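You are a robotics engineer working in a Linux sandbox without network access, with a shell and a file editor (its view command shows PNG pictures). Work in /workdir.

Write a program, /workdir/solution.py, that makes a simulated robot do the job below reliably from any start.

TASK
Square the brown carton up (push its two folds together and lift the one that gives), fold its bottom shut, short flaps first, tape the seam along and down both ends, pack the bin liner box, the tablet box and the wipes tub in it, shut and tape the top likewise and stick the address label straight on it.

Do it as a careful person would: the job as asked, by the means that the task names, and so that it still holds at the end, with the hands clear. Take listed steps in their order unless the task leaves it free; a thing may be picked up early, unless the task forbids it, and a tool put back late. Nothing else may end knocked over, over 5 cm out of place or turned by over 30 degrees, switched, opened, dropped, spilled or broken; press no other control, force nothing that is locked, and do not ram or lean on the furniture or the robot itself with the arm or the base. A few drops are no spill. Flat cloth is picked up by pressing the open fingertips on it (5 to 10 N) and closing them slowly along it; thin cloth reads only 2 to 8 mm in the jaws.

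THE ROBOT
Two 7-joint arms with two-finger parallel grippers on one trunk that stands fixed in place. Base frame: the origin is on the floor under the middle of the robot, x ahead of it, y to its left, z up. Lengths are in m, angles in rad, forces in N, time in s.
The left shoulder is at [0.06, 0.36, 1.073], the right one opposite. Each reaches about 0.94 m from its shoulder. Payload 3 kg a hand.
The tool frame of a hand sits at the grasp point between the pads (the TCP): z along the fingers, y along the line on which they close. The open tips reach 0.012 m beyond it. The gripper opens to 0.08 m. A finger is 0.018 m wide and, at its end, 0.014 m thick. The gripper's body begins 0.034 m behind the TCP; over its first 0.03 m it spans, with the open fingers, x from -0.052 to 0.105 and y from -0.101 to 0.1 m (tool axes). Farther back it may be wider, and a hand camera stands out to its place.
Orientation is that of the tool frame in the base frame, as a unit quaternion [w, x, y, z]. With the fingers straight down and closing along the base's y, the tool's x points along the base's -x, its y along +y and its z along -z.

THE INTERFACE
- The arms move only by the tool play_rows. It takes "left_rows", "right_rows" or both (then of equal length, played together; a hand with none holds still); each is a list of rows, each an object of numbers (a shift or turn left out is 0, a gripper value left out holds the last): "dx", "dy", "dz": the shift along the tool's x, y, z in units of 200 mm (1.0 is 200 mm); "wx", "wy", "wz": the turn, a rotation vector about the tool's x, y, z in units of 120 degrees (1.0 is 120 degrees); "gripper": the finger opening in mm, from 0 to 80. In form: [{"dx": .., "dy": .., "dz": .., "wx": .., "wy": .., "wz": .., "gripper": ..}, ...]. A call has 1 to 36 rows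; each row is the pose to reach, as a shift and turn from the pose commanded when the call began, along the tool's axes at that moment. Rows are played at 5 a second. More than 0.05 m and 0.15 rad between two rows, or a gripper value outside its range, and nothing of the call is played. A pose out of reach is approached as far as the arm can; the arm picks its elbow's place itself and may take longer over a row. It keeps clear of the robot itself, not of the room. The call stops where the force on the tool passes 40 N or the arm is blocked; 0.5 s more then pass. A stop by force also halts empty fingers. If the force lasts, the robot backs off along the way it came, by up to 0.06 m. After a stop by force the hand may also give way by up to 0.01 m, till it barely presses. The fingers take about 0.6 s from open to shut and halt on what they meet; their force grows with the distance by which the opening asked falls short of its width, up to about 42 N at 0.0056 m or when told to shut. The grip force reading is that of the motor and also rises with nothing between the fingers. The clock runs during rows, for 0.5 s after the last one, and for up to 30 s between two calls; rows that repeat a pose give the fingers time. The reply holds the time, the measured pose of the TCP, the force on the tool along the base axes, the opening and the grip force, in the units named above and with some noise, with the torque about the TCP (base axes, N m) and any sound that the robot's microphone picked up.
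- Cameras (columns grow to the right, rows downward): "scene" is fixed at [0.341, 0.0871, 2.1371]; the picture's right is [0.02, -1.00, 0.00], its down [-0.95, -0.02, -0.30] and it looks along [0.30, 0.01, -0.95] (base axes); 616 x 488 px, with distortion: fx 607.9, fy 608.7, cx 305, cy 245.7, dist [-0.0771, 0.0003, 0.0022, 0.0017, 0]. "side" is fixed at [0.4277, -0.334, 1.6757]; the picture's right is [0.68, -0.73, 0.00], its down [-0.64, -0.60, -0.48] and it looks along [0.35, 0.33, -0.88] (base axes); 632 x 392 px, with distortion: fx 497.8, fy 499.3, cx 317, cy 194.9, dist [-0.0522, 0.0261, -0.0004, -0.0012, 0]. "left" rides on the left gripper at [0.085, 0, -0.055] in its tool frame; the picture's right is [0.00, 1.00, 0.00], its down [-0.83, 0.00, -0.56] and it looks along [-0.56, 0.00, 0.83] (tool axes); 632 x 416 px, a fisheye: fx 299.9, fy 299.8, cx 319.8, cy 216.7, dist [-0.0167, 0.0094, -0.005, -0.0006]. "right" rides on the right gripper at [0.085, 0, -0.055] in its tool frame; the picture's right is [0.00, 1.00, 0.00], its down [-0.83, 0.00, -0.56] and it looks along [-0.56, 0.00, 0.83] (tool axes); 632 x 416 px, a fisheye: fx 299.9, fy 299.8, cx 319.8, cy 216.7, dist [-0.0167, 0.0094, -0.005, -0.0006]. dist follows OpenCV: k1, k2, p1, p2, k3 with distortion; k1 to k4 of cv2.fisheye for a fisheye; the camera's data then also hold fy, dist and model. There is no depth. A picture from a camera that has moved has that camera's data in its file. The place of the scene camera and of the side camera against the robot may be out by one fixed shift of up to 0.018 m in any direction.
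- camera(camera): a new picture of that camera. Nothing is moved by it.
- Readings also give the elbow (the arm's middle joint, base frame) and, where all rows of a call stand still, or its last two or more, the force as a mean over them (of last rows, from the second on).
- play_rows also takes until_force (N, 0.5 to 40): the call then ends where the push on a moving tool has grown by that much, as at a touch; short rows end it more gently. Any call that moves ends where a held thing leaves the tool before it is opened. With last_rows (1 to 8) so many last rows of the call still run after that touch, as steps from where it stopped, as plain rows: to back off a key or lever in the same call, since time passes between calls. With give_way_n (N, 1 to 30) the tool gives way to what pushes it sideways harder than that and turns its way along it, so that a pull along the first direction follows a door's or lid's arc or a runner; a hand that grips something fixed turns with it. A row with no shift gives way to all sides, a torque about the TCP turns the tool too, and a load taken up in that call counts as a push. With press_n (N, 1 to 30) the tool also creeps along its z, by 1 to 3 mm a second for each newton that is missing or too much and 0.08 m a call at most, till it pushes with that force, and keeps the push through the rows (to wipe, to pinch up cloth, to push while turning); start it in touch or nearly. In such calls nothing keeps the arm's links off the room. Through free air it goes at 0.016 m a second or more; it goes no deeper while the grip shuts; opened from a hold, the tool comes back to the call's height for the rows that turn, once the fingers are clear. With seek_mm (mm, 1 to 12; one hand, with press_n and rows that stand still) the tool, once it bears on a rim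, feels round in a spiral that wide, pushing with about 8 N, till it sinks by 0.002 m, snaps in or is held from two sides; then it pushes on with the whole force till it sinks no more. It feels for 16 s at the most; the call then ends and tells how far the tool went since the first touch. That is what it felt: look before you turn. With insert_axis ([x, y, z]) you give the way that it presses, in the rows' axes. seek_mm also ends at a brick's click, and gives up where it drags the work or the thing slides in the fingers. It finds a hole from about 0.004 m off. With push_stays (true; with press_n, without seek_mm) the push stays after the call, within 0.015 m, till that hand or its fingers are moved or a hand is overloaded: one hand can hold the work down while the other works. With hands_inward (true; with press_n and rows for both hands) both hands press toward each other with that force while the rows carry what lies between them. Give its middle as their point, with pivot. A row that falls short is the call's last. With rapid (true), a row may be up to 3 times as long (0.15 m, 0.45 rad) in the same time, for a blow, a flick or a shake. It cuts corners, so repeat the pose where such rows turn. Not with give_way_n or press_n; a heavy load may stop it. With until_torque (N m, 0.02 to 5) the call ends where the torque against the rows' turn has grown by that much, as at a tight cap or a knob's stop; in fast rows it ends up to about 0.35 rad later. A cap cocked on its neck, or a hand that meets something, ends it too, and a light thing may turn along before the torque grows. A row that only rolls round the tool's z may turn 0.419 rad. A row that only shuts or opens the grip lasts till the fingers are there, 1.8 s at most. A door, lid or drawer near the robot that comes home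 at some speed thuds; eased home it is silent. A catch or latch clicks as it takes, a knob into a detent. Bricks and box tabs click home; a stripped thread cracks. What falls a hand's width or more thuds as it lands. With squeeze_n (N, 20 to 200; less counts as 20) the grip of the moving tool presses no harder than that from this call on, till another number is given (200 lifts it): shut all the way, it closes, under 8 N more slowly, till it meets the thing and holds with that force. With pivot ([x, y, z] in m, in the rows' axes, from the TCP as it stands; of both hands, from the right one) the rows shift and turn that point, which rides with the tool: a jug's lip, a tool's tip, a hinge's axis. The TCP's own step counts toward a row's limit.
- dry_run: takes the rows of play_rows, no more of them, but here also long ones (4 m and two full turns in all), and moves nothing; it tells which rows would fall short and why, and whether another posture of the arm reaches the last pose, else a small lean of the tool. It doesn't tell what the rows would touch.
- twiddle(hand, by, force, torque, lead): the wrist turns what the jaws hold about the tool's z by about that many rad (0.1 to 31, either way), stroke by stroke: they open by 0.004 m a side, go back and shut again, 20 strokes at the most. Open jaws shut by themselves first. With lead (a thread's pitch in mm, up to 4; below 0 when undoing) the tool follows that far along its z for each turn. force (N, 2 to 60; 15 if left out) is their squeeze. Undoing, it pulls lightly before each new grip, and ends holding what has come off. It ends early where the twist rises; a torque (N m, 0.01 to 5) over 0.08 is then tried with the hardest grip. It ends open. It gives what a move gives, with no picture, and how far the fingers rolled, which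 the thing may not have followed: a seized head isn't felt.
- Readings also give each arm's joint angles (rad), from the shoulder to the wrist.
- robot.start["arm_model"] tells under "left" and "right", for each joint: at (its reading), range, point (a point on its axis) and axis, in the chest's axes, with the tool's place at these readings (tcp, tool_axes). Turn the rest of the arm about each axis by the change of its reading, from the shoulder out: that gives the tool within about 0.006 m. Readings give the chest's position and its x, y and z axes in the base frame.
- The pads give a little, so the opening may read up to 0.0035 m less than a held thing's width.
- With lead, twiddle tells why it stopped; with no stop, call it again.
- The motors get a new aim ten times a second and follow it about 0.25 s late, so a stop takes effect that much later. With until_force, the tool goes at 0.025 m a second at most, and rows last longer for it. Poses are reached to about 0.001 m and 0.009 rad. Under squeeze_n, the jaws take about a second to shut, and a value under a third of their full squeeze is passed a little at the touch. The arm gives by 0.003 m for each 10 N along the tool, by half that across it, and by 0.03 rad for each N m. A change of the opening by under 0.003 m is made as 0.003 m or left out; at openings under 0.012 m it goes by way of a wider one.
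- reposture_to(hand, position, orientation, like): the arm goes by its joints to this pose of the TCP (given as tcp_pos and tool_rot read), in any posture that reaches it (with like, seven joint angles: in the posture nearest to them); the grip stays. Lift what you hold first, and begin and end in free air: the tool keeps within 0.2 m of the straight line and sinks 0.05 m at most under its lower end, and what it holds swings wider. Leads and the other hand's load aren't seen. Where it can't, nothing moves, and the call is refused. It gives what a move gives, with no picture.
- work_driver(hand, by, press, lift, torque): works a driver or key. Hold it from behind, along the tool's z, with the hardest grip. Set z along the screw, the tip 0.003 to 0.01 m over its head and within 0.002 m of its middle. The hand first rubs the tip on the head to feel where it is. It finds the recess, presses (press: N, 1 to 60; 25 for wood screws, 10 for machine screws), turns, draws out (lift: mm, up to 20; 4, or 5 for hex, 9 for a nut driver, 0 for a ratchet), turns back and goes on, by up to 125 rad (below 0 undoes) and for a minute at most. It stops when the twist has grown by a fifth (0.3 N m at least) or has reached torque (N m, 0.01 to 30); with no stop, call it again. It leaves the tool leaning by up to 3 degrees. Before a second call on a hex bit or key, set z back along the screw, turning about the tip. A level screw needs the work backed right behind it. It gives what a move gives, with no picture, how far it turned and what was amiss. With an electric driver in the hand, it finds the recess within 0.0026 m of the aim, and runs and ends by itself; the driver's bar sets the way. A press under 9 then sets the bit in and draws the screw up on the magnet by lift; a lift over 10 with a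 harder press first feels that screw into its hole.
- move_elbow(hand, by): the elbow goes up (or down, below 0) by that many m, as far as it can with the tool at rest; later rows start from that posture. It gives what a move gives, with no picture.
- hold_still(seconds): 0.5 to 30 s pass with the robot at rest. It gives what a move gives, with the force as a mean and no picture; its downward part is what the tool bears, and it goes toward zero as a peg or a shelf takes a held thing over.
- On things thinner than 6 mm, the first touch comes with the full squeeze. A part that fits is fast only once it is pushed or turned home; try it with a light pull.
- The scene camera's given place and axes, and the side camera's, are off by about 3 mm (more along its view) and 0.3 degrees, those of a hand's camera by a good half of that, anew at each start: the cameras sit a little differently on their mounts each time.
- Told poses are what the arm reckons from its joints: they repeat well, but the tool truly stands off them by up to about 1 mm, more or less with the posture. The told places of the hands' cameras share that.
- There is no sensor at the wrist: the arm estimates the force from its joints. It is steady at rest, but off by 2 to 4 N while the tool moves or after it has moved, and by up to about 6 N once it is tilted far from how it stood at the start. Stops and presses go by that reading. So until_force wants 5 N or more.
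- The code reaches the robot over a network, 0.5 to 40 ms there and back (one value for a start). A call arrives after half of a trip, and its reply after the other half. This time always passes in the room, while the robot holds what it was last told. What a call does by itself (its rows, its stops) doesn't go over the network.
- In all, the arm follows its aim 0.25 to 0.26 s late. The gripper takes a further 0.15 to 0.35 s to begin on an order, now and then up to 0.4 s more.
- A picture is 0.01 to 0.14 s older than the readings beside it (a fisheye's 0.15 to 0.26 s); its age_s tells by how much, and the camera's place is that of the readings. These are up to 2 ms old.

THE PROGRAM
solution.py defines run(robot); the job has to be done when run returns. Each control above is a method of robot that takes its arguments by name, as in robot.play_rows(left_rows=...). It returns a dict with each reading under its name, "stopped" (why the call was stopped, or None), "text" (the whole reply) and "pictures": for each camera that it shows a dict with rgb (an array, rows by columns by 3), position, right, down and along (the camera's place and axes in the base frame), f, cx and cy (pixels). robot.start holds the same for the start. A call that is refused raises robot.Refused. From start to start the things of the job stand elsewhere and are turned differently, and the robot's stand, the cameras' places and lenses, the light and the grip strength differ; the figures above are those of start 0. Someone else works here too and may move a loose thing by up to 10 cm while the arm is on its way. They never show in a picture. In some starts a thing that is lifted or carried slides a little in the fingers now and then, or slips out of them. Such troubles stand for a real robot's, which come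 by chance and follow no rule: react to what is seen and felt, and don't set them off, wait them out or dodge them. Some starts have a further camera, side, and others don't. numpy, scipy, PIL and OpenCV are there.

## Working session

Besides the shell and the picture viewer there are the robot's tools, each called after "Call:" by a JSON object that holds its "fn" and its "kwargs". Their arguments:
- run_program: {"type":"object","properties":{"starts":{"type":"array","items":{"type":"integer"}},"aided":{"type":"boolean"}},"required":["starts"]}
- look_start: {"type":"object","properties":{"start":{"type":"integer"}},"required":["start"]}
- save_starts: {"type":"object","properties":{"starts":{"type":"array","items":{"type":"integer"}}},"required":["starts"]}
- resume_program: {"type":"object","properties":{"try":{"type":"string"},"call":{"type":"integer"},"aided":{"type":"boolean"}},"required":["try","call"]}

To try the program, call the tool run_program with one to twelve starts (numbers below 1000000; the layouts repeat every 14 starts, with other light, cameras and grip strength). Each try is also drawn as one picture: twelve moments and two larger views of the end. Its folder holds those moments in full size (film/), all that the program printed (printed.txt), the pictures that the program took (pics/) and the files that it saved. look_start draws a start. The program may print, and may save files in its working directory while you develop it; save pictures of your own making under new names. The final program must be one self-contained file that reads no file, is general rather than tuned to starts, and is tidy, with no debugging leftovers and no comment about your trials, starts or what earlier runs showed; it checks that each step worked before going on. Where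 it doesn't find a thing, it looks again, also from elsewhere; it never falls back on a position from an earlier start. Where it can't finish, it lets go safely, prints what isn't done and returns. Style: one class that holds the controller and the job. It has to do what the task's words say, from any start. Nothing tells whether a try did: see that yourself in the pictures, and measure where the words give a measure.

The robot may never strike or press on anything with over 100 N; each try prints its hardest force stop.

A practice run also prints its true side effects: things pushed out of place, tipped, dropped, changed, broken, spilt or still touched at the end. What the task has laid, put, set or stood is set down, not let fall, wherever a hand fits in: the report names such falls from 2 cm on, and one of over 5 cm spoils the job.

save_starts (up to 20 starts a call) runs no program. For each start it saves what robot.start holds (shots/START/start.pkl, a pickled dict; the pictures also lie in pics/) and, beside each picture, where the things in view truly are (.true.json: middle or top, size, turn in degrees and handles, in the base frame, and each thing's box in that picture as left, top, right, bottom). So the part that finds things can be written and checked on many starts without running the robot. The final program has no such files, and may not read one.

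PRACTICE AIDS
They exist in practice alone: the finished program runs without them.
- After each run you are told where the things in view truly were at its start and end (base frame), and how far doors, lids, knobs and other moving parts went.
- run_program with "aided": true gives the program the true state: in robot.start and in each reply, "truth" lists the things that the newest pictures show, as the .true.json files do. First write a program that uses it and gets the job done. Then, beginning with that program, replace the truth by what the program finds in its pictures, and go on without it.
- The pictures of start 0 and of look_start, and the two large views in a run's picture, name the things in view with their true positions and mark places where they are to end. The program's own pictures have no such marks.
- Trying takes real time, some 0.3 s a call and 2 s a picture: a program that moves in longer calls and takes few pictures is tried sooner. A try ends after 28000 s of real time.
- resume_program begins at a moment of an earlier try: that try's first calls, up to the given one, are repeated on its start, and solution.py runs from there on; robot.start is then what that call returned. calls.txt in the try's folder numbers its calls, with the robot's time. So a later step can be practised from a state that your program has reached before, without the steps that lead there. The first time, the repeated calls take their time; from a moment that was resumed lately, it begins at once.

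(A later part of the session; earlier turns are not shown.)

```bash
cd /workdir; cat dev/p/e_flaps.py; cat dev/hook.py dev/mk.py dev/lg.sh
```

```text
    # The flaps

    @property
    def left(self):
        return heading(self.carton[2] + 90)

    @property
    def near(self):
        return -heading(self.carton[2])

    def on(self, left, near, up):
        """A point counted from the middle of the standing carton's rim."""
        return spot(self.carton, self.top + up) + self.left * left + self.near * near

    def on_long_flap(self, side, angle, radius, face, axes, gap=0.0):
        """The pose that touches the outer (face 1) or inner (face -1) face of a long flap folded in by this angle."""
        out = self.left * side
        normal = face * (out * cos(angle) + UP * sin(angle))
        point = self.on(side * (WIDTH + CARD) / 2, 0, 0) + (UP * cos(angle) - out * sin(angle)) * radius
        return touching(point + normal * (CARD / 2 + gap), normal, axes)

    def spread_long_flaps(self):
        """Bend both long flaps outward, out of the way of the short ones and of the goods, and take out any shear."""
        def both(angle, slide, gap=0.0):
            return {hand: shifted(self.on_long_flap(side, angle, 0.051, -1, leaning(self.left * side, 8), gap), self.near * side * slide)
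                    for hand, side in SIDE.items()}

        for _ in tries("the long flaps don't stay open", 4):
            self.find_standing((0, -42), (0,))
            if max(self.carton[4:6]) < -28:
                return
            start, slide = min(max(self.carton[4:6]), 2), -0.09 * sin(self.carton[3]) * (self.top > TABLE + WIDTH)
            self.travel(both(start, 0, 0.012), {LEFT: 0, RIGHT: 0})
            self.play_both([both(angle, 0) for angle in np.linspace(start, -77, 12)] + [both(-77, slide * t) for t in (0.3, 0.6, 1)])
            self.wait(8)
            self.play_both([both(angle, slide) for angle in np.linspace(-68, -28, 4)])

    def crease_pose(self, end, angle, rise=0.0):
        """The shut fingertips bear on the free edge of the near (end 1) or far (end -1) short flap."""
        axes = turn(self.left, np.interp(angle, (20, 75), (-18, 0)) * (end < 0)) @ leaning(-self.left, 12, -1)
        height = FLAP * cos(angle) + CARD / 2 * sin(angle) - np.interp(angle, (25, 45), (0.007, 0.005))
        height += 0.018 * np.tan(np.radians(max(angle - 90, 0)))
        return held_at(self.on(-0.012, end * ((LENGTH + CARD) / 2 - FLAP * sin(angle)), height + rise), axes, (-0.009, 0.004 * end, 0.012))

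    def fold_short_flaps(self):
        for _ in tries("the short flaps don't stay down"):
            self.nudge(LEFT, self.left * 0.1)
            for end, start in zip((-1, 1), self.carton[6:8]):
                if start < 40:
                    self.travel({RIGHT: self.crease_pose(end, start, 0.008)}, {RIGHT: 0}, over=self.top + FLAP + 0.05)
                    self.play({RIGHT: [self.crease_pose(end, angle) for angle in np.linspace(start, 108, 18)]})
                    self.wait(8)
                    self.play({RIGHT: [self.crease_pose(end, angle) for angle in np.linspace(100, 50, 5)]})
            self.find_standing((-42,), (62, 0))
            if min(self.carton[6:8]) > 40:
                return

    def push_pose(self, hand, angle, gap=0.0):
        if hand == LEFT:
            axes = leaning(self.left, np.interp(angle, (-30, 60, 90), (75, 70, 52)))
            return self.on_long_flap(1, angle, np.interp(angle, (-15, 40), (0.071, 0.055)), 1, axes, gap)
        return self.on_long_flap(-1, angle, 0.058, 1, leaning(-self.left, np.interp(angle, (-40, 20), (60, 42)), -1), gap)

    def fold_long_flaps(self):
        """Hold both short flaps flat with the right hand, fold the left long flap on them, then the right one."""
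        def hold(height):
            return held_at(self.on(-0.02, 0, height), leaning(-self.left, 28, -1), (-0.009, 0, 0.012))

        def push(hand, first, last, count):
            self.play({hand: [self.push_pose(hand, angle) for angle in np.linspace(first, last, count)]})

        def outside(hand):
            return shifted(self.push_pose(hand, -40, 0.02), self.left * SIDE[hand] * 0.035)

        self.travel({LEFT: outside(LEFT), RIGHT: hold(0.045)}, {LEFT: 0, RIGHT: 0.08})
        self.play({LEFT: [self.push_pose(LEFT, -40, 0.012)], RIGHT: [hold(-0.011)]}, step=0.008)
        push(LEFT, -40, 70, 25)
        position, axes = shifted(self.aim[RIGHT], UP * 0.02)
        self.play({RIGHT: [(position, axes), (position - axes[:, 2] * 0.09, axes)]}, step=0.035)
        push(LEFT, 75, 94, 5)
        self.travel({RIGHT: outside(RIGHT)}, {RIGHT: 0}, over=self.top + FLAP + 0.04)
        self.play({RIGHT: [self.push_pose(RIGHT, -40, 0.012)]}, step=0.02)
        push(RIGHT, -40, 92, 20)
        self.wait(8)
        self.play({hand: [self.push_pose(hand, angle) for angle in np.linspace(86, 40, 6)] for hand in SIDE})
        self.play({hand: [shifted(self.aim[hand], UP * 0.07 + self.left * side * 0.08)] for hand, side in SIDE.items()})
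        self.find_standing((52, -30), (90,))
        if min(self.carton[4:6]) < 35:
            raise RuntimeError("the long flaps don't stay down")

    # The tape

    def holding_gun(self, origin, axes):
        """The pose of the right hand that has the gun there."""
        return origin + axes @ (self.hold[0], 0, self.hold[1]), axes @ turn(Y, self.hold[2]) @ DOWN

    def gun_pose(self, rise):
        return self.holding_gun(spot(self.places[GUN], 0.779 + rise), turn(UP, self.places[GUN][2]))

    def roller_pose(self, near, up, lean=0.0):
        """The pose that has the gun's roller there, with the handle leaning towards the robot."""
        axes = turn(self.left, -lean) @ np.column_stack([-UP, -self.near, -self.left])
        return self.holding_gun(self.on(0, near, up) - axes @ ROLLER, axes)

    def check_hold(self):
        """See how the gun has shifted in the jaws. Tells whether it can be worked with."""
        picture = self.picture(RIGHT)
        picture["free"][300:] = False
        guesses = [np.r_[self.hold + change, 0, 0] for change in ((0, 0, 0), (0, 0, -10), (-0.04, 0, -5))]
        hold, score = match([picture], [paint(picture, "red")], lambda hold, _: handle_shape(hold, self.pose(RIGHT)),
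                            guesses, np.array([0.01, 0.003, 6, 0.003, 1]))
        if score > 0.8:
            self.hold = hold[:3]
        return score > 0.8

    def take_gun(self):
        for _ in tries("the tape gun can't be picked up", 5):
            place, self.hold = self.places[GUN], GUN_HOLD
            picture, = self.pictures_from({RIGHT: self.gun_pose(0.14)})
            if not self.spot_thing(GUN, picture):
                self.survey(RIGHT, [GUN])
            elif np.linalg.norm((self.places[GUN] - place) * (1, 1, 0.001)) < 0.02:
                self.settle({RIGHT: [self.gun_pose(0.06)]}, {RIGHT: 0.036}, step=0.03)
                blocked = self.play({RIGHT: [self.gun_pose(0)]}, step=0.01, until_force=9)
                if not blocked and abs(self.jaws(RIGHT, 0) - 0.022) < 0.003:
                    self.put_down = self.put_gun_back
                    self.nudge(RIGHT, UP * 0.03, step=0.006)
                    self.nudge(RIGHT, UP * 0.22, step=0.03)
                    return
                self.jaws(RIGHT, 0.036)

    def put_gun_back(self):
        position, axes = self.aim[RIGHT]
        clear = spot(position - self.left * 0.1, max(position[2] + 0.03, 1.06))
        self.settle({RIGHT: [(clear, axes), (np.array([0.58, -0.33, 1.15]), axes), self.gun_pose(0.28), self.gun_pose(0.1)]}, step=0.035)
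        self.check_hold()
        if not self.play({RIGHT: [self.gun_pose(0.012)]}, step=0.01, until_force=12):
            self.play({RIGHT: [self.gun_pose(-0.01)]}, step=0.004, until_force=7)
        self.release(RIGHT, 0.036)
        self.nudge(RIGHT, UP * 0.1)

    def run_roller(self, stages):
        """Lead the roller through these places. Tells whether tape was heard to come off the roll."""
        self.play({RIGHT: [self.roller_pose(*stage) for stage in stages]})
        return "rip" in self.state["text"].partition("heard:")[2].partition("\n")[0]

    def lay_strip(self, tail):
        """Hold the flaps shut and run the gun up the far end, along the seam and down the near end."""
        def straddle(height):
            return self.on(0, 0.078, height + 0.012), facing(-UP, self.near)

        self.hold = GUN_HOLD
        self.travel({LEFT: straddle(0.06), RIGHT: self.gun_pose(0.2)}, {LEFT: 0.036})
        self.play({LEFT: [straddle(-0.003)]}, step=0.01)
        self.take_gun()
        start = self.roller_pose(-0.14, 0.1 - tail)
        self.settle({RIGHT: [(np.array([0.68, -0.36, 1.12]), self.aim[RIGHT][1]), (np.array([0.72, -0.3, 1.18]), start[1]), start]}, step=0.035)
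        if not self.check_hold():
            raise RuntimeError("the tape gun has slipped")
        self.settle({RIGHT: [self.roller_pose(-0.14, up - tail) for up in (0.08, 0)]}, step=0.02)
        self.run_roller([(near, -tail) for near in (-0.134, -0.128, -0.124, -0.12, -0.117, -0.116, -0.116, -0.116)])
        corner = [(-0.1175, -0.005), (-0.119, 0.002), (-0.119, 0.009), (-0.117, 0.015), (-0.112, 0.018), (-0.104, 0.018)]
        if not self.run_roller([(-0.116, up) for up in np.linspace(0.005 - tail, -0.011, 8)] + corner
                               + [(-0.102, 0.014), (-0.102, 0.012)] + [(near, 0.012) for near in np.linspace(-0.098, -0.065, 8)]):
            raise RuntimeError("the tape doesn't take")
        anchor = touching(self.on(0.052, 0.02, CARD / 2), UP, leaning(self.left, 45))
        self.nudge(LEFT, UP * 0.03)
        self.settle({LEFT: [shifted(anchor, (self.left + UP) * 0.06), shifted(anchor, UP * 0.01)]}, {LEFT: 0})
        self.play({LEFT: [shifted(anchor, -UP * 0.006)]}, step=0.005)
        self.run_roller([(near, 0.012) for near in np.linspace(-0.06, 0.09, 20)])
        self.run_roller([(0.09 + 0.01 * t, 0.012 - 0.003 * t, 55 * t) for t in np.linspace(0, 1, 14)[1:]])
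        corner = [(0.106, 0.01, 55), (0.112, 0.011, 55), (0.118, 0.01, 58), (0.122, 0.006, 64), (0.123, 0.001, 71), (0.122, -0.004, 78)]
        self.run_roller(corner + [(0.121, up, 84) for up in np.linspace(-0.009, -tail, 10)])
        self.run_roller([(0.12, -tail, lean) for lean in (77, 70, 63, 56, 50, 46, 46, 42, 42, 42)])
        self.run_roller([(near, -tail, 42) for near in np.linspace(0.125, 0.165, 6)])
        self.nudge(LEFT, self.left * 0.03 + UP * 0.06)
        self.put_gun_back()

    def taped(self, picture, line):
        """Whether tape lies along these points: there the colour is fuller than on the card beside them."""
        outer, *inner, other = (sample(picture, line + self.left * offset)[1] for offset in (-0.05, -0.011, 0.011, 0.05))
        return np.mean(np.minimum(*inner) > (outer + other) / 2 + 0.1) > 0.85

    def seam_is_taped(self):
        self.find_standing((90,), (90,))
        self.nudge(LEFT, self.left * 0.15)
        results = []
        for end, aside, near, twist in ((1, -0.03, 0.15, 0), (-1, -0.05, -0.12, 160)):
            picture, = self.pictures_from({RIGHT: (self.on(aside, near, 0.1), turn(UP, self.carton[2] + twist) @ DOWN)})
            results += [self.taped(picture, [self.on(0, end * HALF_LENGTH, up) for up in np.linspace(-0.035, -0.008, 10)]),
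                        self.taped(picture, [self.on(0, end * along, CARD) for along in np.linspace(0, 0.105, 20)])]
        self.travel({RIGHT: self.side_views(1.08)[RIGHT]})
        return all(results)

    def tape(self, tail):
        for _ in tries("the tape doesn't lie along the seam and down both ends"):
            self.lay_strip(tail)
            if self.seam_is_taped():
                return

    # The label

    def stick_label(self):
        for _ in tries("the label can't be taken"):
            place = self.places[LABEL]
            ahead = heading(place[2])
            picture, = self.pictures_from({LEFT: (spot(place, 0.96) - ahead * 0.12, leaning(-ahead, 15))})
            if not self.spot_thing(LABEL, picture):
                self.survey(LEFT, [LABEL])
                continue
            ahead = heading(self.places[LABEL][2])
            tips = spot(self.places[LABEL], TABLE + SIZES[LABEL][2]) - ahead * 0.044
            self.travel({LEFT: label_pose(tips - ahead * 0.04, ahead, 40)}, {LEFT: 0.03}, over=0.93)
            self.play({LEFT: [label_pose(tips, ahead, 40), label_pose(tips + UP * 0.009, ahead, 40)]}, step=0.008)
            self.jaws(LEFT, 0)
            self.nudge(LEFT, UP * 0.1, step=0.006)
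            if self.opening(LEFT) > 0.0001:
                break
        ahead, end = -self.near, self.on(0.037, -0.057, 0.002)
        self.travel({LEFT: label_pose(end - ahead * 0.077 + UP * 0.09, ahead, 30)}, over=self.top + 0.13)
        self.wait(1)
        self.picture(RIGHT)
        stages = ((0.077, 0.064, 30), (0.086, 0.05, 38), (0.092, 0.038, 48), (0.094, 0.03, 55))
        self.play({LEFT: [label_pose(end - ahead * back + UP * up, ahead, pitch) for back, up, pitch in stages]}, step=0.004, swing=3)
        self.jaws(LEFT, 0.014)
        self.nudge(LEFT, UP * 0.02 - ahead * 0.03, step=0.004)
        self.find_standing((90,), (90,))
        axes = facing(-UP, self.near)
        self.travel({LEFT: (self.on(0.037, -0.045, 0.04), axes), RIGHT: shifted(self.aim[RIGHT], -Y * 0.15)}, {LEFT: 0.03})
        for near in np.linspace(-0.045, 0.045, 4):
            self.play({LEFT: [(self.on(0.037, near, up), axes) for up in (0.025, 0.016, 0.012, 0.009, 0.009, 0.009)]})
            self.nudge(LEFT, UP * 0.016)
        self.find_standing((90,), (90,))


# ---------------- dev hook ----------------
import pickle, base64, sys as _sys, traceback
np.set_printoptions(precision=4, suppress=True, linewidth=220)
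_log = open('log.txt', 'w', buffering=1)
def L(*a): print(*a, file=_log)
def _f(v, n=0): return '[' + ' '.join(f'{x:.{n}f}' for x in v) + ']'
def _who():
    fr = _sys._getframe(1); names = []
    while fr:
        n = fr.f_code.co_name
        if fr.f_lineno < HOOKLINE and n not in ('play', 'play_both', 'nudge', 'settle', 'work', 'run', '<listcomp>', '<lambda>', '<dictcomp>', 'picture', 'pictures_from') and fr.f_globals is globals(): names.append(f'{n}:{fr.f_lineno}')
        fr = fr.f_back
    return '<'.join(names[:2])
class Spy:
    def __init__(s, robot):
        s.r = robot; s.start = robot.start; s.Refused = robot.Refused; s.n = CALL0; s.T = {}; s.fresh = {}; s.last = dict(robot.start); s.job = None
    def __getattr__(s, name):
        fn = getattr(s.r, name)
        def call(**kw):
            s.n += 1
            try: r = fn(**kw)
            except s.Refused as e:
                L(s.n, name, _who(), 'REFUSED', e); raise
            t = r.get('truth'); t = (t['things'] if isinstance(t, dict) else t) or []
            if name == 'camera':
                s.T.update({x['name']: x for x in t}); s.fresh.update({x['name']: s.n for x in t})
                pc = dict(r['pictures'][kw['camera']]); rgb = pc.pop('rgb')
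                pickle.dump(dict(pic=pc, png=cv2.imencode('.png', rgb)[1], truth=t, mount=s.job.mounts.get(kw['camera']), carton=s.job.carton, top=s.job.top, places=s.job.places), open(f"c{s.n:03d}_{kw['camera']}.pkl", 'wb'))
                L(s.n, 'pic', kw['camera'], _who())
                return r
            s.last.update(r)
            hs = [h for h in SIDE if h + '_rows' in kw or kw.get('hand') == h] or list(SIDE)
            o = f"{s.n} t{r.get('time', 0):.0f} {_who()} {'' if name == 'play_rows' else name}"
            for h in hs:
                if h + '_tcp_pos' in r: o += f" |{h[0]} {_f(np.array(r[h + '_tcp_pos']) * 1000)} F{_f(r[h + '_force'], 1)} w{r[h + '_gripper_width'] * 1000:.1f} g{r[h + '_grip_force']:.0f} T{_f(r[h + '_ft_torque'], 2)} q{_f(r[h + '_joint angles'], 1)}"
            L(o)
            for l in r['text'].split('\n'):
                if l and not l.startswith(('left_', 'right_', 'time', 'chest', 'truth', 'left joints', 'right joints', 'stops so far', 'taken')): L('     >>', l[:200])
            return r
        return call
class Dev(CartonPacker):
    def truth_carton(s):
        T = {n: t for n, t in s.robot.T.items() if s.robot.fresh[n] > s.robot.n - 3 and n.startswith('brown')}
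        c = T.get('brown carton'); o = ''
        if c: o += f"front {c['centre']} yaw {c['yaw']} tilt {c['tilt']} "
        if 'brown carton inside' in T: o += f"inside {T['brown carton inside']['top']} "
        return o + ' '.join(f"{n.split()[2][0]}{n.split()[3][0].upper()}={t['now']}" for n, t in sorted(T.items(), key=lambda x: x[0].split()[::-1]) if 'now' in t and abs(t['now']) > 1)
    def match_carton(s, *a):
        r = super().match_carton(*a); L('   FIT', None if r[0] is None else (_f(r[0][:2] * 1000, 1), _f(r[0][2:], 1)), f'sc {r[1]:.2f}'); L('   TRUE', s.truth_carton()); return r
    def calibrate(s, *a):
        r = super().calibrate(*a); L('   CAL', r, s.carton, [_f(m * [1, 1, 1, 1e3, 1e3, 1e3], 2) for m in s.mounts.values()]); return r
    def check_hold(s):
        r = super().check_hold(); L('   HOLD', r, _f(s.hold * [1e3, 1e3, 1], 1), f'sc {LASTSCORE[0]:.2f}'); return r
    def taped(s, p, line):
        r = super().taped(p, line); L('   TAPED', r, _f([np.median(sample(p, line + s.left * o)[1]) for o in (-.05, -.011, .011, .05)], 2)); return r
    def is_packed(s, n):
        r = super().is_packed(n); L('   PACKED', n, r); return r
    def slot_shade(s, p, yaw):
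        r = super().slot_shade(p, yaw); L(f'   slot {yaw:.0f} {r:.2f}'); return r
    def spot_thing(s, name, picture):
        r = super().spot_thing(name, picture); t = s.robot.T.get('red tape gun' if name == GUN else name); o = f'   SPOT {name} {r} {s.places.get(name)} sc {LASTSCORE[0]:.2f}'
        if t and name in s.places:
            c = t['handles'][0] if name == GUN else t['centre']; p = s.places[name]
            o += f" err {_f((p[:2] - c[:2]) * 1000, 1)} {wrap(p[2] - t['yaw'] - 90 * (name == LABEL), 180):.1f} z{c[2]} tilt {t['tilt']}"
        L(o); return r
    def steps(s):
        def wrap_step(i, name, fn):
            def go():
                L(f'=== stage {i} {name} after call {s.robot.n}')
                if i not in _saved: _saved.add(i); pickle.dump((s.robot.n, {k: v for k, v in vars(s).items() if k not in ('robot', 'state')}), open(f'stage{i}.pkl', 'wb'))
                try: fn()
                except RuntimeError as e: L('!!! TROUBLE', e); print('trouble in', name, ':', str(e)[:110]); raise
                except BaseException: L(traceback.format_exc()[-900:]); raise
            return go
        return [(n, wrap_step(i, n, f)) for i, (n, f) in enumerate(super().steps())][FIRST:LAST]
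_saved = set(); LASTSCORE = [0]; _match = match
def match(*a, **k):
    r = _match(*a, **k); LASTSCORE[0] = r[1]; return r
def run(robot):
    spy = Spy(robot); job = Dev(spy); spy.job = job
    if STATE: vars(job).update(pickle.loads(base64.b64decode(STATE)))
    job.work()
    if 'experiment' in globals(): experiment(job)
    L('END', spy.n, spy.last['time'])
"""mk.py [last] [run_dir first] | mk.py final"""
import sys,glob,pickle,base64
src=''.join(open(f).read() for f in sorted(glob.glob('/workdir/dev/p/*.py')))
a=sys.argv[1:]
if a[:1]==['final']: open('/workdir/solution.py','w').write(src); sys.exit()
exp=''
if a and a[0].endswith('.py'): exp='\n'+open('/workdir/dev/'+a[0]).read(); a=a[1:]
last=int(a[0]) if a else 99; first=0; state=None; call=0
if len(a)>1:
    first=int(a[2]); call,st=pickle.load(open(f'{a[1]}/stage{first}.pkl','rb')); state=base64.b64encode(pickle.dumps(st)).decode(); print('resume at call',call)
open('/workdir/solution.py','w').write(src+f'\nHOOKLINE={src.count(chr(10))}; FIRST={first}; LAST={last}; CALL0={call}; STATE={state!r}\n'+open('/workdir/dev/hook.py').read()+exp)
#!/bin/bash
# lg.sh run first_stage [last_stage] : compact log
awk -v a="=== stage $2 " -v b="=== stage $((${3:-$2}+1)) " 'index($0,a){p=1} index($0,b){p=0} p' /workdir/runs/$1/log.txt | sed -E 's/ q\[[^]]*\]//g; s/:[0-9]+<[a-z_<>]+:/:/; s/; the commanded pose.*//; s/the force on the tool changed by as much as was asked/touch/' | grep -v "^Trace\|File \"\|try: fn\|~~\|raise \| pic "
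```

```bash
cd /workdir; sed -i 's/(outer + other) \/ 2 + 0.1) > 0.85/(outer + other) \/ 2 + 0.07) > 0.85/' dev/p/e_flaps.py; python3 dev/mk.py && python3 -c "import ast;ast.parse(open('solution.py').read());print('ok')"; cat dev/fake.py | head -80; python3 -m pyflakes solution.py 2>&1 | head; ls runs | tail -8; df -h /workdir | tail -1
```

```text
ok
"""dry logic test: ideal robot, truth-free; finds crashes and unreachable poses"""
exec(open('/workdir/dev/vt.py').read())
import kin
class Fake:
    class Refused(Exception): pass
    def __init__(s):
        s.start=pickle.load(open('/workdir/shots/0/start.pkl','rb')); s.st={k:v for k,v in s.start.items() if k!='pictures'}; s.t=0; s.worst=(0,)
    def play_rows(s,**kw):
        for h in SIDE:
            if h+'_rows' not in kw: continue
            p=np.array(s.st[h+'_tcp_pos']); R=kin.qmat(s.st[h+'_tool_rot']); pp,RR=p,R
            for r in kw[h+'_rows']:
                p1=p+R@[r['dx'],r['dy'],r['dz']]*0.2; R1=R@Rotation.from_rotvec(np.array([r['wx'],r['wy'],r['wz']])*120,degrees=True).as_matrix()
                assert np.linalg.norm(p1-pp)<0.05 and Rotation.from_matrix(RR.T@R1).magnitude()<0.15,(p1-pp,Rotation.from_matrix(RR.T@R1).magnitude())
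                pp,RR=p1,R1; s.worst=max(s.worst,(round(stretch(h,(p1,R1)),3),h,tuple(p1.round(3))))
            s.st[h+'_tcp_pos']=p1; s.st[h+'_tool_rot']=kin.mquat(R1); n=len(kw[h+'_rows'])
        s.t+=n*0.2+0.5
        return {**s.st,'stopped':None,'text':''}
    def hold_still(s,seconds): s.t+=seconds; return {}
class J(CartonPacker):
    k=0
    def picture(s,h): return None
    def spot_thing(s,n,p): return True
    def match_carton(s,*a): return s.carton.astype(float),1
    def force(s,h):
        s.k+=1; return np.array([0,SIDE[h]*s.k*5.,0])*s.sg
    def jaws(s,h,o,**k):
        super().jaws(h,o,**k); import inspect; f=inspect.stack()[1]; return f.frame.f_locals.get('width',0.022)
    def drag_to_bench(s):
        try: super().drag_to_bench()
        except RuntimeError: s.carton=np.array([BENCH_X-0.005,s.bench,np.sign(s.carton[2])*90,2])
def layout(n):
    T={}
    for f in glob.glob(f'/workdir/shots/{n}/pics/*.true.json'):
        for t in json.load(open(f))['things']: T[t['name']]=t
    return T
if __name__=='__main__':
  for n in map(int,sys.argv[1:]):
    T=layout(n); r=Fake(); j=J(r); j.places={k:np.array([*T[k]['centre'][:2],wrap(T[k]['yaw']+90*(k==LABEL),180)]) for k in SIZES}; j.places[GUN]=np.array([0.66,-0.419,10])
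    c=T.get('brown carton',dict(centre=[0.7,0.025],yaw=-90)); j.carton=np.r_[(spot(c['centre'])+heading(c['yaw'])*0.075)[:2],c['yaw'],2]; o=f'{n}'; t0=time.time()
    P=j.pick; moved=[]
    def pick(name,grips):
        g=P(name,grips); moved.append((name[:3],g)); return g
    j.pick=pick
    for name,step in j.steps()[1:]:
        r.worst=(0,); j.sg=1 if 'squar' not in name else 1
        try: step()
        except RuntimeError as e: o+=f'\n  {name}: {e}'
        if r.worst[0]>0.70: o+=f'\n  {name} {r.worst[0]} {r.worst[1]} {[float(v) for v in r.worst[2]]}'
    print(o,f'\n  bench {j.bench:.3f} t {r.t:.0f} cpu {time.time()-t0:.0f}',moved)
python3.13: No module named pyflakes
046_start31
046_start33
046_start35
046_start41
047_start28
047_start30
047_start31
047_start33
/dev/vda        252G  2.4G   79G   3% /
```

Call:
{"fn": "run_program", "kwargs": {"starts": [28,30,31,33], "aided": true}}

```text
start 28: the program ran to its end; ended at 393 s after 156 calls; force stops 0; side effects: none; picture: runs/048_start28/film.png
truly, at the start (base frame, m): brown carton middle [0.74, 0.025, 0.752], turned -90.0 degrees; bin liner box middle [0.708, 0.396, 0.772], turned 97.0 degrees; brown carton inside top [0.695, 0.025, 0.828], turned -90.0 degrees; tablet box middle [0.768, 0.261, 0.775], turned -127.0 degrees; wipes tub middle [0.607, 0.333, 0.785], turned 42.0 degrees; address label middle [0.875, 0.31, 0.825], turned -90.0 degrees; brown carton back bottom flap middle [0.651, -0.125, 0.761], turned to 0.0 degrees (shut 90.0, open 0.0); brown carton back wall middle [0.74, -0.125, 0.761], turned to 178.0 degrees (shut 90.0, open 0.0); brown carton back top flap middle [0.829, -0.125, 0.761], turned to 0.0 degrees (shut 90.0, open 0.0); red tape gun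 middle [0.749, -0.386, 0.779], turned 10.0 degrees; brown carton front bottom flap middle [0.651, 0.025, 0.752], turned to 0.0 degrees (shut 90.0, open 0.0); brown carton left bottom flap middle [0.655, 0.06, 0.758], turned to 0.0 degrees (shut 90.0, open 0.0); brown carton left wall middle [0.74, 0.06, 0.758], turned to 2.0 degrees (shut 90.0, open 0.0); brown carton front top flap middle [0.829, 0.025, 0.752], turned to 0.0 degrees (shut 90.0, open 0.0); brown carton left top flap middle [0.825, 0.06, 0.758], turned to 0.0 degrees (shut 90.0, open 0.0)
truly, at the end (base frame, m): brown carton middle [0.665, -0.136, 0.876], turned 1.0 degrees; bin liner box middle [0.708, 0.396, 0.772], turned 97.0 degrees; brown carton inside top [0.663, -0.059, 0.921], turned 1.0 degrees; tablet box middle [0.768, 0.261, 0.775], turned -127.0 degrees; wipes tub middle [0.607, 0.333, 0.785], turned 42.0 degrees; address label middle [0.875, 0.31, 0.825], turned -90.0 degrees; brown carton front bottom flap middle [0.666, -0.163, 0.954], turned to -44.5 degrees (shut 90.0, open 0.0); brown carton back bottom flap middle [0.662, 0.044, 0.954], turned to -44.3 degrees (shut 90.0, open 0.0); brown carton left bottom flap middle [0.552, -0.062, 0.961], turned to -0.0 degrees (shut 90.0, open 0.0); brown carton right bottom flap middle [0.776, -0.056, 0.961], turned to -0.0 degrees (shut 90.0, open 0.0); brown carton back wall middle [0.662, 0.018, 0.876], turned to 90.4 degrees (shut 90.0, open 0.0); brown carton left wall middle [0.552, -0.062, 0.876], turned to 89.6 degrees (shut 90.0, open 0.0); brown carton right wall middle [0.776, -0.056, 0.876], turned to 89.6 degrees (shut 90.0, open 0.0); brown carton front top flap middle [0.665, -0.135, 0.788], turned to 0.7 degrees (shut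 90.0, open 0.0); brown carton back top flap middle [0.662, 0.018, 0.788], turned to 0.4 degrees (shut 90.0, open 0.0); brown carton left top flap middle [0.552, -0.062, 0.792], turned to -0.0 degrees (shut 90.0, open 0.0)
truly, parts that move: brown carton back bottom flap turns from 90 (shut) to 0 (open) degrees: 0 at the start, -76.3 to 0 on the way, -44.3 at the end; brown carton back wall turns from 90 (shut) to 0 (open) degrees: 178 at the start, 45 to 178 on the way, 90.4 at the end; brown carton back top flap turns from 90 (shut) to 0 (open) degrees: 0 at the start, 0 to 0.5 on the way, 0.4 at the end; brown carton front bottom flap turns from 90 (shut) to 0 (open) degrees: 0 at the start, -76.5 to 0.1 on the way, -44.5 at the end; brown carton left bottom flap turns from 90 (shut) to 0 (open) degrees: 0 at the start, 0 to 0 on the way, -0 at the end; brown carton left wall turns from 90 (shut) to 0 (open) degrees: 2 at the start, 2 to 135 on the way, 89.6 at the end; brown carton front top flap turns from 90 (shut) to 0 (open) degrees: 0 at the start, 0 to 0.8 on the way, 0.7 at the end; brown carton left top flap turns from 90 (shut) to 0 (open) degrees: 0 at the start, 0 to 0 on the way, -0 at the end
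trouble in opening the long bottom flaps : the long flaps don't stay open
trouble in opening the long bottom flaps : the long flaps don't stay open
trouble in opening the long bottom flaps : the long flaps don't stay open
Given up because the long flaps don't stay open. Not done: opening the long bottom flaps; folding the short bottom flaps; folding the long bottom flaps; taping the bottom; turning the carton upright; setting it straight again; opening the long top flaps; packing the goods; folding the short top flaps; folding the long top flaps; taping the top; sticking the label on

start 30: the program ran to its end; ended at 398 s after 156 calls; force stops 0; side effects: none; picture: runs/048_start30/film.png
truly, at the start (base frame, m): brown carton middle [0.668, -0.035, 0.752], turned -60.0 degrees; bin liner box middle [0.729, 0.339, 0.772], turned 157.0 degrees; brown carton inside top [0.629, -0.057, 0.828], turned -60.0 degrees; tablet box middle [0.764, 0.22, 0.775], turned -75.0 degrees; wipes tub middle [0.843, 0.211, 0.785], turned 99.0 degrees; address label middle [0.853, 0.32, 0.825], turned -87.0 degrees; brown carton front bottom flap middle [0.591, -0.079, 0.752], turned to 0.0 degrees (shut 90.0, open 0.0); brown carton back bottom flap middle [0.665, -0.209, 0.761], turned to 0.0 degrees (shut 90.0, open 0.0); brown carton left bottom flap middle [0.577, -0.047, 0.758], turned to 0.0 degrees (shut 90.0, open 0.0); brown carton right bottom flap middle [0.686, -0.238, 0.754], turned to -0.0 degrees (shut 90.0, open 0.0); brown carton back wall middle [0.742, -0.165, 0.761], turned to 178.0 degrees (shut 90.0, open 0.0); brown carton left wall middle [0.65, -0.004, 0.758], turned to 2.0 degrees (shut 90.0, open 0.0); brown carton right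 wall middle [0.76, -0.195, 0.754], turned to 2.0 degrees (shut 90.0, open 0.0); brown carton left top flap middle [0.724, 0.038, 0.758], turned to 0.0 degrees (shut 90.0, open 0.0); brown carton front top flap middle [0.745, 0.009, 0.752], turned to 0.0 degrees (shut 90.0, open 0.0); brown carton back top flap middle [0.82, -0.121, 0.761], turned to 0.0 degrees (shut 90.0, open 0.0)
truly, at the end (base frame, m): brown carton middle [0.667, -0.159, 0.876], turned 3.0 degrees; bin liner box middle [0.729, 0.339, 0.772], turned 157.0 degrees; brown carton inside top [0.663, -0.082, 0.921], turned 3.0 degrees; tablet box middle [0.764, 0.22, 0.775], turned -75.0 degrees; wipes tub middle [0.843, 0.211, 0.785], turned 99.0 degrees; address label middle [0.853, 0.32, 0.825], turned -87.0 degrees; brown carton back bottom flap middle [0.657, 0.021, 0.955], turned to -44.0 degrees (shut 90.0, open 0.0); brown carton front bottom flap middle [0.669, -0.186, 0.954], turned to -44.6 degrees (shut 90.0, open 0.0); brown carton left bottom flap middle [0.551, -0.089, 0.961], turned to -0.0 degrees (shut 90.0, open 0.0); brown carton right bottom flap middle [0.775, -0.076, 0.961], turned to 0.0 degrees (shut 90.0, open 0.0); brown carton back wall middle [0.659, -0.006, 0.876], turned to 90.4 degrees (shut 90.0, open 0.0); brown carton left wall middle [0.551, -0.089, 0.876], turned to 89.6 degrees (shut 90.0, open 0.0); brown carton right wall middle [0.775, -0.076, 0.876], turned to 89.6 degrees (shut 90.0, open 0.0); brown carton back top flap middle [0.659, -0.006, 0.788], turned to 0.6 degrees (shut 90.0, open 0.0); brown carton front top flap middle [0.667, -0.159, 0.788], turned to 0.6 degrees (shut 90.0, open 0.0); brown carton left top flap middle [0.551, -0.089, 0.792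], turned to -0.0 degrees (shut 90.0, open 0.0)
truly, parts that move: brown carton front bottom flap turns from 90 (shut) to 0 (open) degrees: 0 at the start, -76.7 to 0.1 on the way, -44.6 at the end; brown carton back bottom flap turns from 90 (shut) to 0 (open) degrees: 0 at the start, -75.7 to 0 on the way, -44 at the end; brown carton left bottom flap turns from 90 (shut) to 0 (open) degrees: 0 at the start, 0 to 0 on the way, -0 at the end; brown carton right bottom flap turns from 90 (shut) to 0 (open) degrees: -0 at the start, -0 to -0 on the way, 0 at the end; brown carton back wall turns from 90 (shut) to 0 (open) degrees: 178 at the start, 45.8 to 178 on the way, 90.4 at the end; brown carton left wall turns from 90 (shut) to 0 (open) degrees: 2 at the start, 2 to 134.2 on the way, 89.6 at the end; brown carton right wall turns from 90 (shut) to 0 (open) degrees: 2 at the start, 2 to 134.2 on the way, 89.6 at the end; brown carton left top flap turns from 90 (shut) to 0 (open) degrees: 0 at the start, 0 to 0 on the way, -0 at the end
trouble in opening the long bottom flaps : the long flaps don't stay open
trouble in opening the long bottom flaps : the long flaps don't stay open
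trouble in opening the long bottom flaps : the long flaps don't stay open
Given up because the long flaps don't stay open. Not done: opening the long bottom flaps; folding the short bottom flaps; folding the long bottom flaps; taping the bottom; turning the carton upright; setting it straight again; opening the long top flaps; packing the goods; folding the short top flaps; folding the long top flaps; taping the top; sticking the label on

start 31: the program ran to its end; ended at 404 s after 160 calls; force stops 0; side effects: none; picture: runs/048_start31/film.png
truly, at the start (base frame, m): brown carton middle [0.652, -0.002, 0.752], turned 74.0 degrees; bin liner box middle [0.676, 0.429, 0.772], turned -156.0 degrees; brown carton inside top [0.695, -0.014, 0.828], turned 74.0 degrees; tablet box middle [0.818, 0.35, 0.775], turned 46.0 degrees; wipes tub middle [0.628, 0.339, 0.785], turned -97.0 degrees; address label middle [0.928, 0.32, 0.825], turned -101.0 degrees; brown carton left wall middle [0.642, -0.036, 0.758], turned to 2.0 degrees (shut 90.0, open 0.0); brown carton left bottom flap middle [0.724, -0.059, 0.758], turned to 0.0 degrees (shut 90.0, open 0.0); brown carton left top flap middle [0.561, -0.012, 0.758], turned to 0.0 degrees (shut 90.0, open 0.0); brown carton front bottom flap middle [0.737, -0.027, 0.752], turned to 0.0 degrees (shut 90.0, open 0.0); brown carton front top flap middle [0.567, 0.022, 0.752], turned to 0.0 degrees (shut 90.0, open 0.0); brown carton back wall middle [0.693, 0.142, 0.761], turned to 178.0 degrees (shut 90.0, open 0.0); brown carton back bottom flap middle [0.779, 0.118, 0.761], turned to 0.0 degrees (shut 90.0, open 0.0); brown carton back top flap middle [0.608, 0.167, 0.761], turned to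 0.0 degrees (shut 90.0, open 0.0); leaflet middle [1.006, -0.011, 0.883], turned -103.0 degrees; red tape gun middle [0.815, -0.422, 0.779], turned 33.0 degrees
truly, at the end (base frame, m): brown carton middle [0.661, 0.019, 0.876], turned -177.0 degrees; bin liner box middle [0.676, 0.429, 0.772], turned -156.0 degrees; brown carton inside top [0.666, -0.058, 0.921], turned -177.0 degrees; tablet box middle [0.818, 0.35, 0.775], turned 46.0 degrees; wipes tub middle [0.628, 0.339, 0.785], turned -97.0 degrees; address label middle [0.928, 0.32, 0.825], turned -101.0 degrees; brown carton back bottom flap middle [0.672, -0.161, 0.954], turned to -44.6 degrees (shut 90.0, open 0.0); brown carton front bottom flap middle [0.66, 0.046, 0.955], turned to -44.2 degrees (shut 90.0, open 0.0); brown carton left bottom flap middle [0.777, -0.051, 0.961], turned to -0.0 degrees (shut 90.0, open 0.0); brown carton right bottom flap middle [0.554, -0.064, 0.961], turned to -0.0 degrees (shut 90.0, open 0.0); brown carton back wall middle [0.67, -0.134, 0.876], turned to 90.1 degrees (shut 90.0, open 0.0); brown carton left wall middle [0.777, -0.051, 0.876], turned to 89.9 degrees (shut 90.0, open 0.0); brown carton right wall middle [0.554, -0.064, 0.876], turned to 89.9 degrees (shut 90.0, open 0.0); brown carton back top flap middle [0.67, -0.134, 0.788], turned to 0.4 degrees (shut 90.0, open 0.0); brown carton front top flap middle [0.661, 0.018, 0.788], turned to 0.8 degrees (shut 90.0, open 0.0); brown carton left top flap middle [0.777, -0.051, 0.792], turned to -0.0 degrees (shut 90.0, open 0.0)
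truly, parts that move: brown carton left wall turns from 90 (shut) to 0 (open) degrees: 2 at the start, 2 to 134.3 on the way, 89.9 at the end; brown carton left bottom flap turns from 90 (shut) to 0 (open) degrees: 0 at the start, 0 to 0 on the way, -0 at the end; brown carton left top flap turns from 90 (shut) to 0 (open) degrees: 0 at the start, 0 to 0 on the way, -0 at the end; brown carton front bottom flap turns from 90 (shut) to 0 (open) degrees: 0 at the start, -76.1 to 0.2 on the way, -44.2 at the end; brown carton front top flap turns from 90 (shut) to 0 (open) degrees: 0 at the start, 0 to 1 on the way, 0.8 at the end; brown carton back wall turns from 90 (shut) to 0 (open) degrees: 178 at the start, 45.7 to 178 on the way, 90.1 at the end; brown carton back bottom flap turns from 90 (shut) to 0 (open) degrees: 0 at the start, -76.7 to 0.3 on the way, -44.6 at the end; brown carton back top flap turns from 90 (shut) to 0 (open) degrees: 0 at the start, 0 to 1 on the way, 0.4 at the end
trouble in opening the long bottom flaps : the long flaps don't stay open
trouble in opening the long bottom flaps : the long flaps don't stay open
trouble in opening the long bottom flaps : the long flaps don't stay open
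Given up because the long flaps don't stay open. Not done: opening the long bottom flaps; folding the short bottom flaps; folding the long bottom flaps; taping the bottom; turning the carton upright; setting it straight again; opening the long top flaps; packing the goods; folding the short top flaps; folding the long top flaps; taping the top; sticking the label on

start 33: the program ran to its end; ended at 442 s after 180 calls; force stops 1, the hardest at 40 N; side effects: none; picture: runs/048_start33/film.png
truly, at the start (base frame, m): brown carton middle [0.705, 0.005, 0.752], turned -93.0 degrees; bin liner box middle [0.695, 0.293, 0.772], turned 153.0 degrees; brown carton inside top [0.661, 0.008, 0.828], turned -93.0 degrees; tablet box middle [0.928, 0.144, 0.775], turned 61.0 degrees; wipes tub middle [0.607, 0.204, 0.785], turned -92.0 degrees; address label middle [0.857, 0.331, 0.825], turned -60.0 degrees; brown carton back wall middle [0.697, -0.145, 0.761], turned to 178.0 degrees (shut 90.0, open 0.0); brown carton back bottom flap middle [0.608, -0.14, 0.761], turned to 0.0 degrees (shut 90.0, open 0.0); brown carton right wall middle [0.695, -0.18, 0.754], turned to 2.0 degrees (shut 90.0, open 0.0); brown carton right bottom flap middle [0.61, -0.175, 0.754], turned to -0.0 degrees (shut 90.0, open 0.0); brown carton back top flap middle [0.786, -0.15, 0.761], turned to 0.0 degrees (shut 90.0, open 0.0); brown carton right top flap middle [0.78, -0.184, 0.754], turned to -0.0 degrees (shut 90.0, open 0.0); brown carton left bottom flap middle [0.623, 0.045, 0.758], turned to 0.0 degrees (shut 90.0, open 0.0); brown carton front bottom flap middle [0.617, 0.01, 0.752], turned to 0.0 degrees (shut 90.0, open 0.0); brown carton left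 wall middle [0.707, 0.04, 0.758], turned to 2.0 degrees (shut 90.0, open 0.0); brown carton front top flap middle [0.794, 0.0, 0.752], turned to 0.0 degrees (shut 90.0, open 0.0)
truly, at the end (base frame, m): brown carton middle [0.67, -0.136, 0.876], turned 3.0 degrees; bin liner box middle [0.695, 0.293, 0.772], turned 153.0 degrees; brown carton inside top [0.666, -0.06, 0.921], turned 3.0 degrees; tablet box middle [0.928, 0.144, 0.775], turned 61.0 degrees; wipes tub middle [0.6, 0.411, 0.785], turned -92.0 degrees; address label middle [0.857, 0.331, 0.825], turned -60.0 degrees; brown carton back bottom flap middle [0.662, 0.044, 0.954], turned to -44.5 degrees (shut 90.0, open 0.0); brown carton front bottom flap middle [0.671, -0.163, 0.954], turned to -44.3 degrees (shut 90.0, open 0.0); brown carton left bottom flap middle [0.555, -0.065, 0.961], turned to 0.2 degrees (shut 90.0, open 0.0); brown carton right bottom flap middle [0.778, -0.054, 0.961], turned to 0.4 degrees (shut 90.0, open 0.0); brown carton back wall middle [0.663, 0.017, 0.876], turned to 90.4 degrees (shut 90.0, open 0.0); brown carton left wall middle [0.555, -0.065, 0.876], turned to 89.6 degrees (shut 90.0, open 0.0); brown carton right wall middle [0.778, -0.054, 0.876], turned to 89.6 degrees (shut 90.0, open 0.0); brown carton back top flap middle [0.663, 0.017, 0.788], turned to 0.7 degrees (shut 90.0, open 0.0); brown carton front top flap middle [0.67, -0.136, 0.788], turned to 0.6 degrees (shut 90.0, open 0.0); brown carton left top flap middle [0.555, -0.065, 0.792], turned to 0.4 degrees (shut 90.0, open 0.0)
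truly, parts that move: brown carton back wall turns from 90 (shut) to 0 (open) degrees: 178 at the start, 45.3 to 178 on the way, 90.4 at the end; brown carton back bottom flap turns from 90 (shut) to 0 (open) degrees: 0 at the start, -76.6 to 0.6 on the way, -44.5 at the end; brown carton right wall turns from 90 (shut) to 0 (open) degrees: 2 at the start, 2 to 134.7 on the way, 89.6 at the end; brown carton right bottom flap turns from 90 (shut) to 0 (open) degrees: -0 at the start, -0 to 0.4 on the way, 0.4 at the end; brown carton back top flap turns from 90 (shut) to 0 (open) degrees: 0 at the start, -0.8 to 2.7 on the way, 0.7 at the end; brown carton right top flap turns from 90 (shut) to 0 (open) degrees: -0 at the start, -0 to 1 on the way, 0.8 at the end; brown carton left bottom flap turns from 90 (shut) to 0 (open) degrees: 0 at the start, 0 to 0.2 on the way, 0.2 at the end; brown carton front bottom flap turns from 90 (shut) to 0 (open) degrees: 0 at the start, -76.2 to 0.2 on the way, -44.3 at the end
trouble in squaring the carton : the arm was stopped: stopped in row 32 (left hand): the force on the tool passed its limit at 40 N (the readin
trouble in opening the long bottom flaps : the long flaps don't stay open
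trouble in opening the long bottom flaps : the long flaps don't stay open
trouble in opening the long bottom flaps : the long flaps don't stay open
Given up because the long flaps don't stay open. Not done: opening the long bottom flaps; folding the short bottom flaps; folding the long bottom flaps; taping the bottom; turning the carton upright; setting it straight again; opening the long top flaps; packing the goods; folding the short top flaps; folding the long top flaps; taping the top; sticking the label on
```

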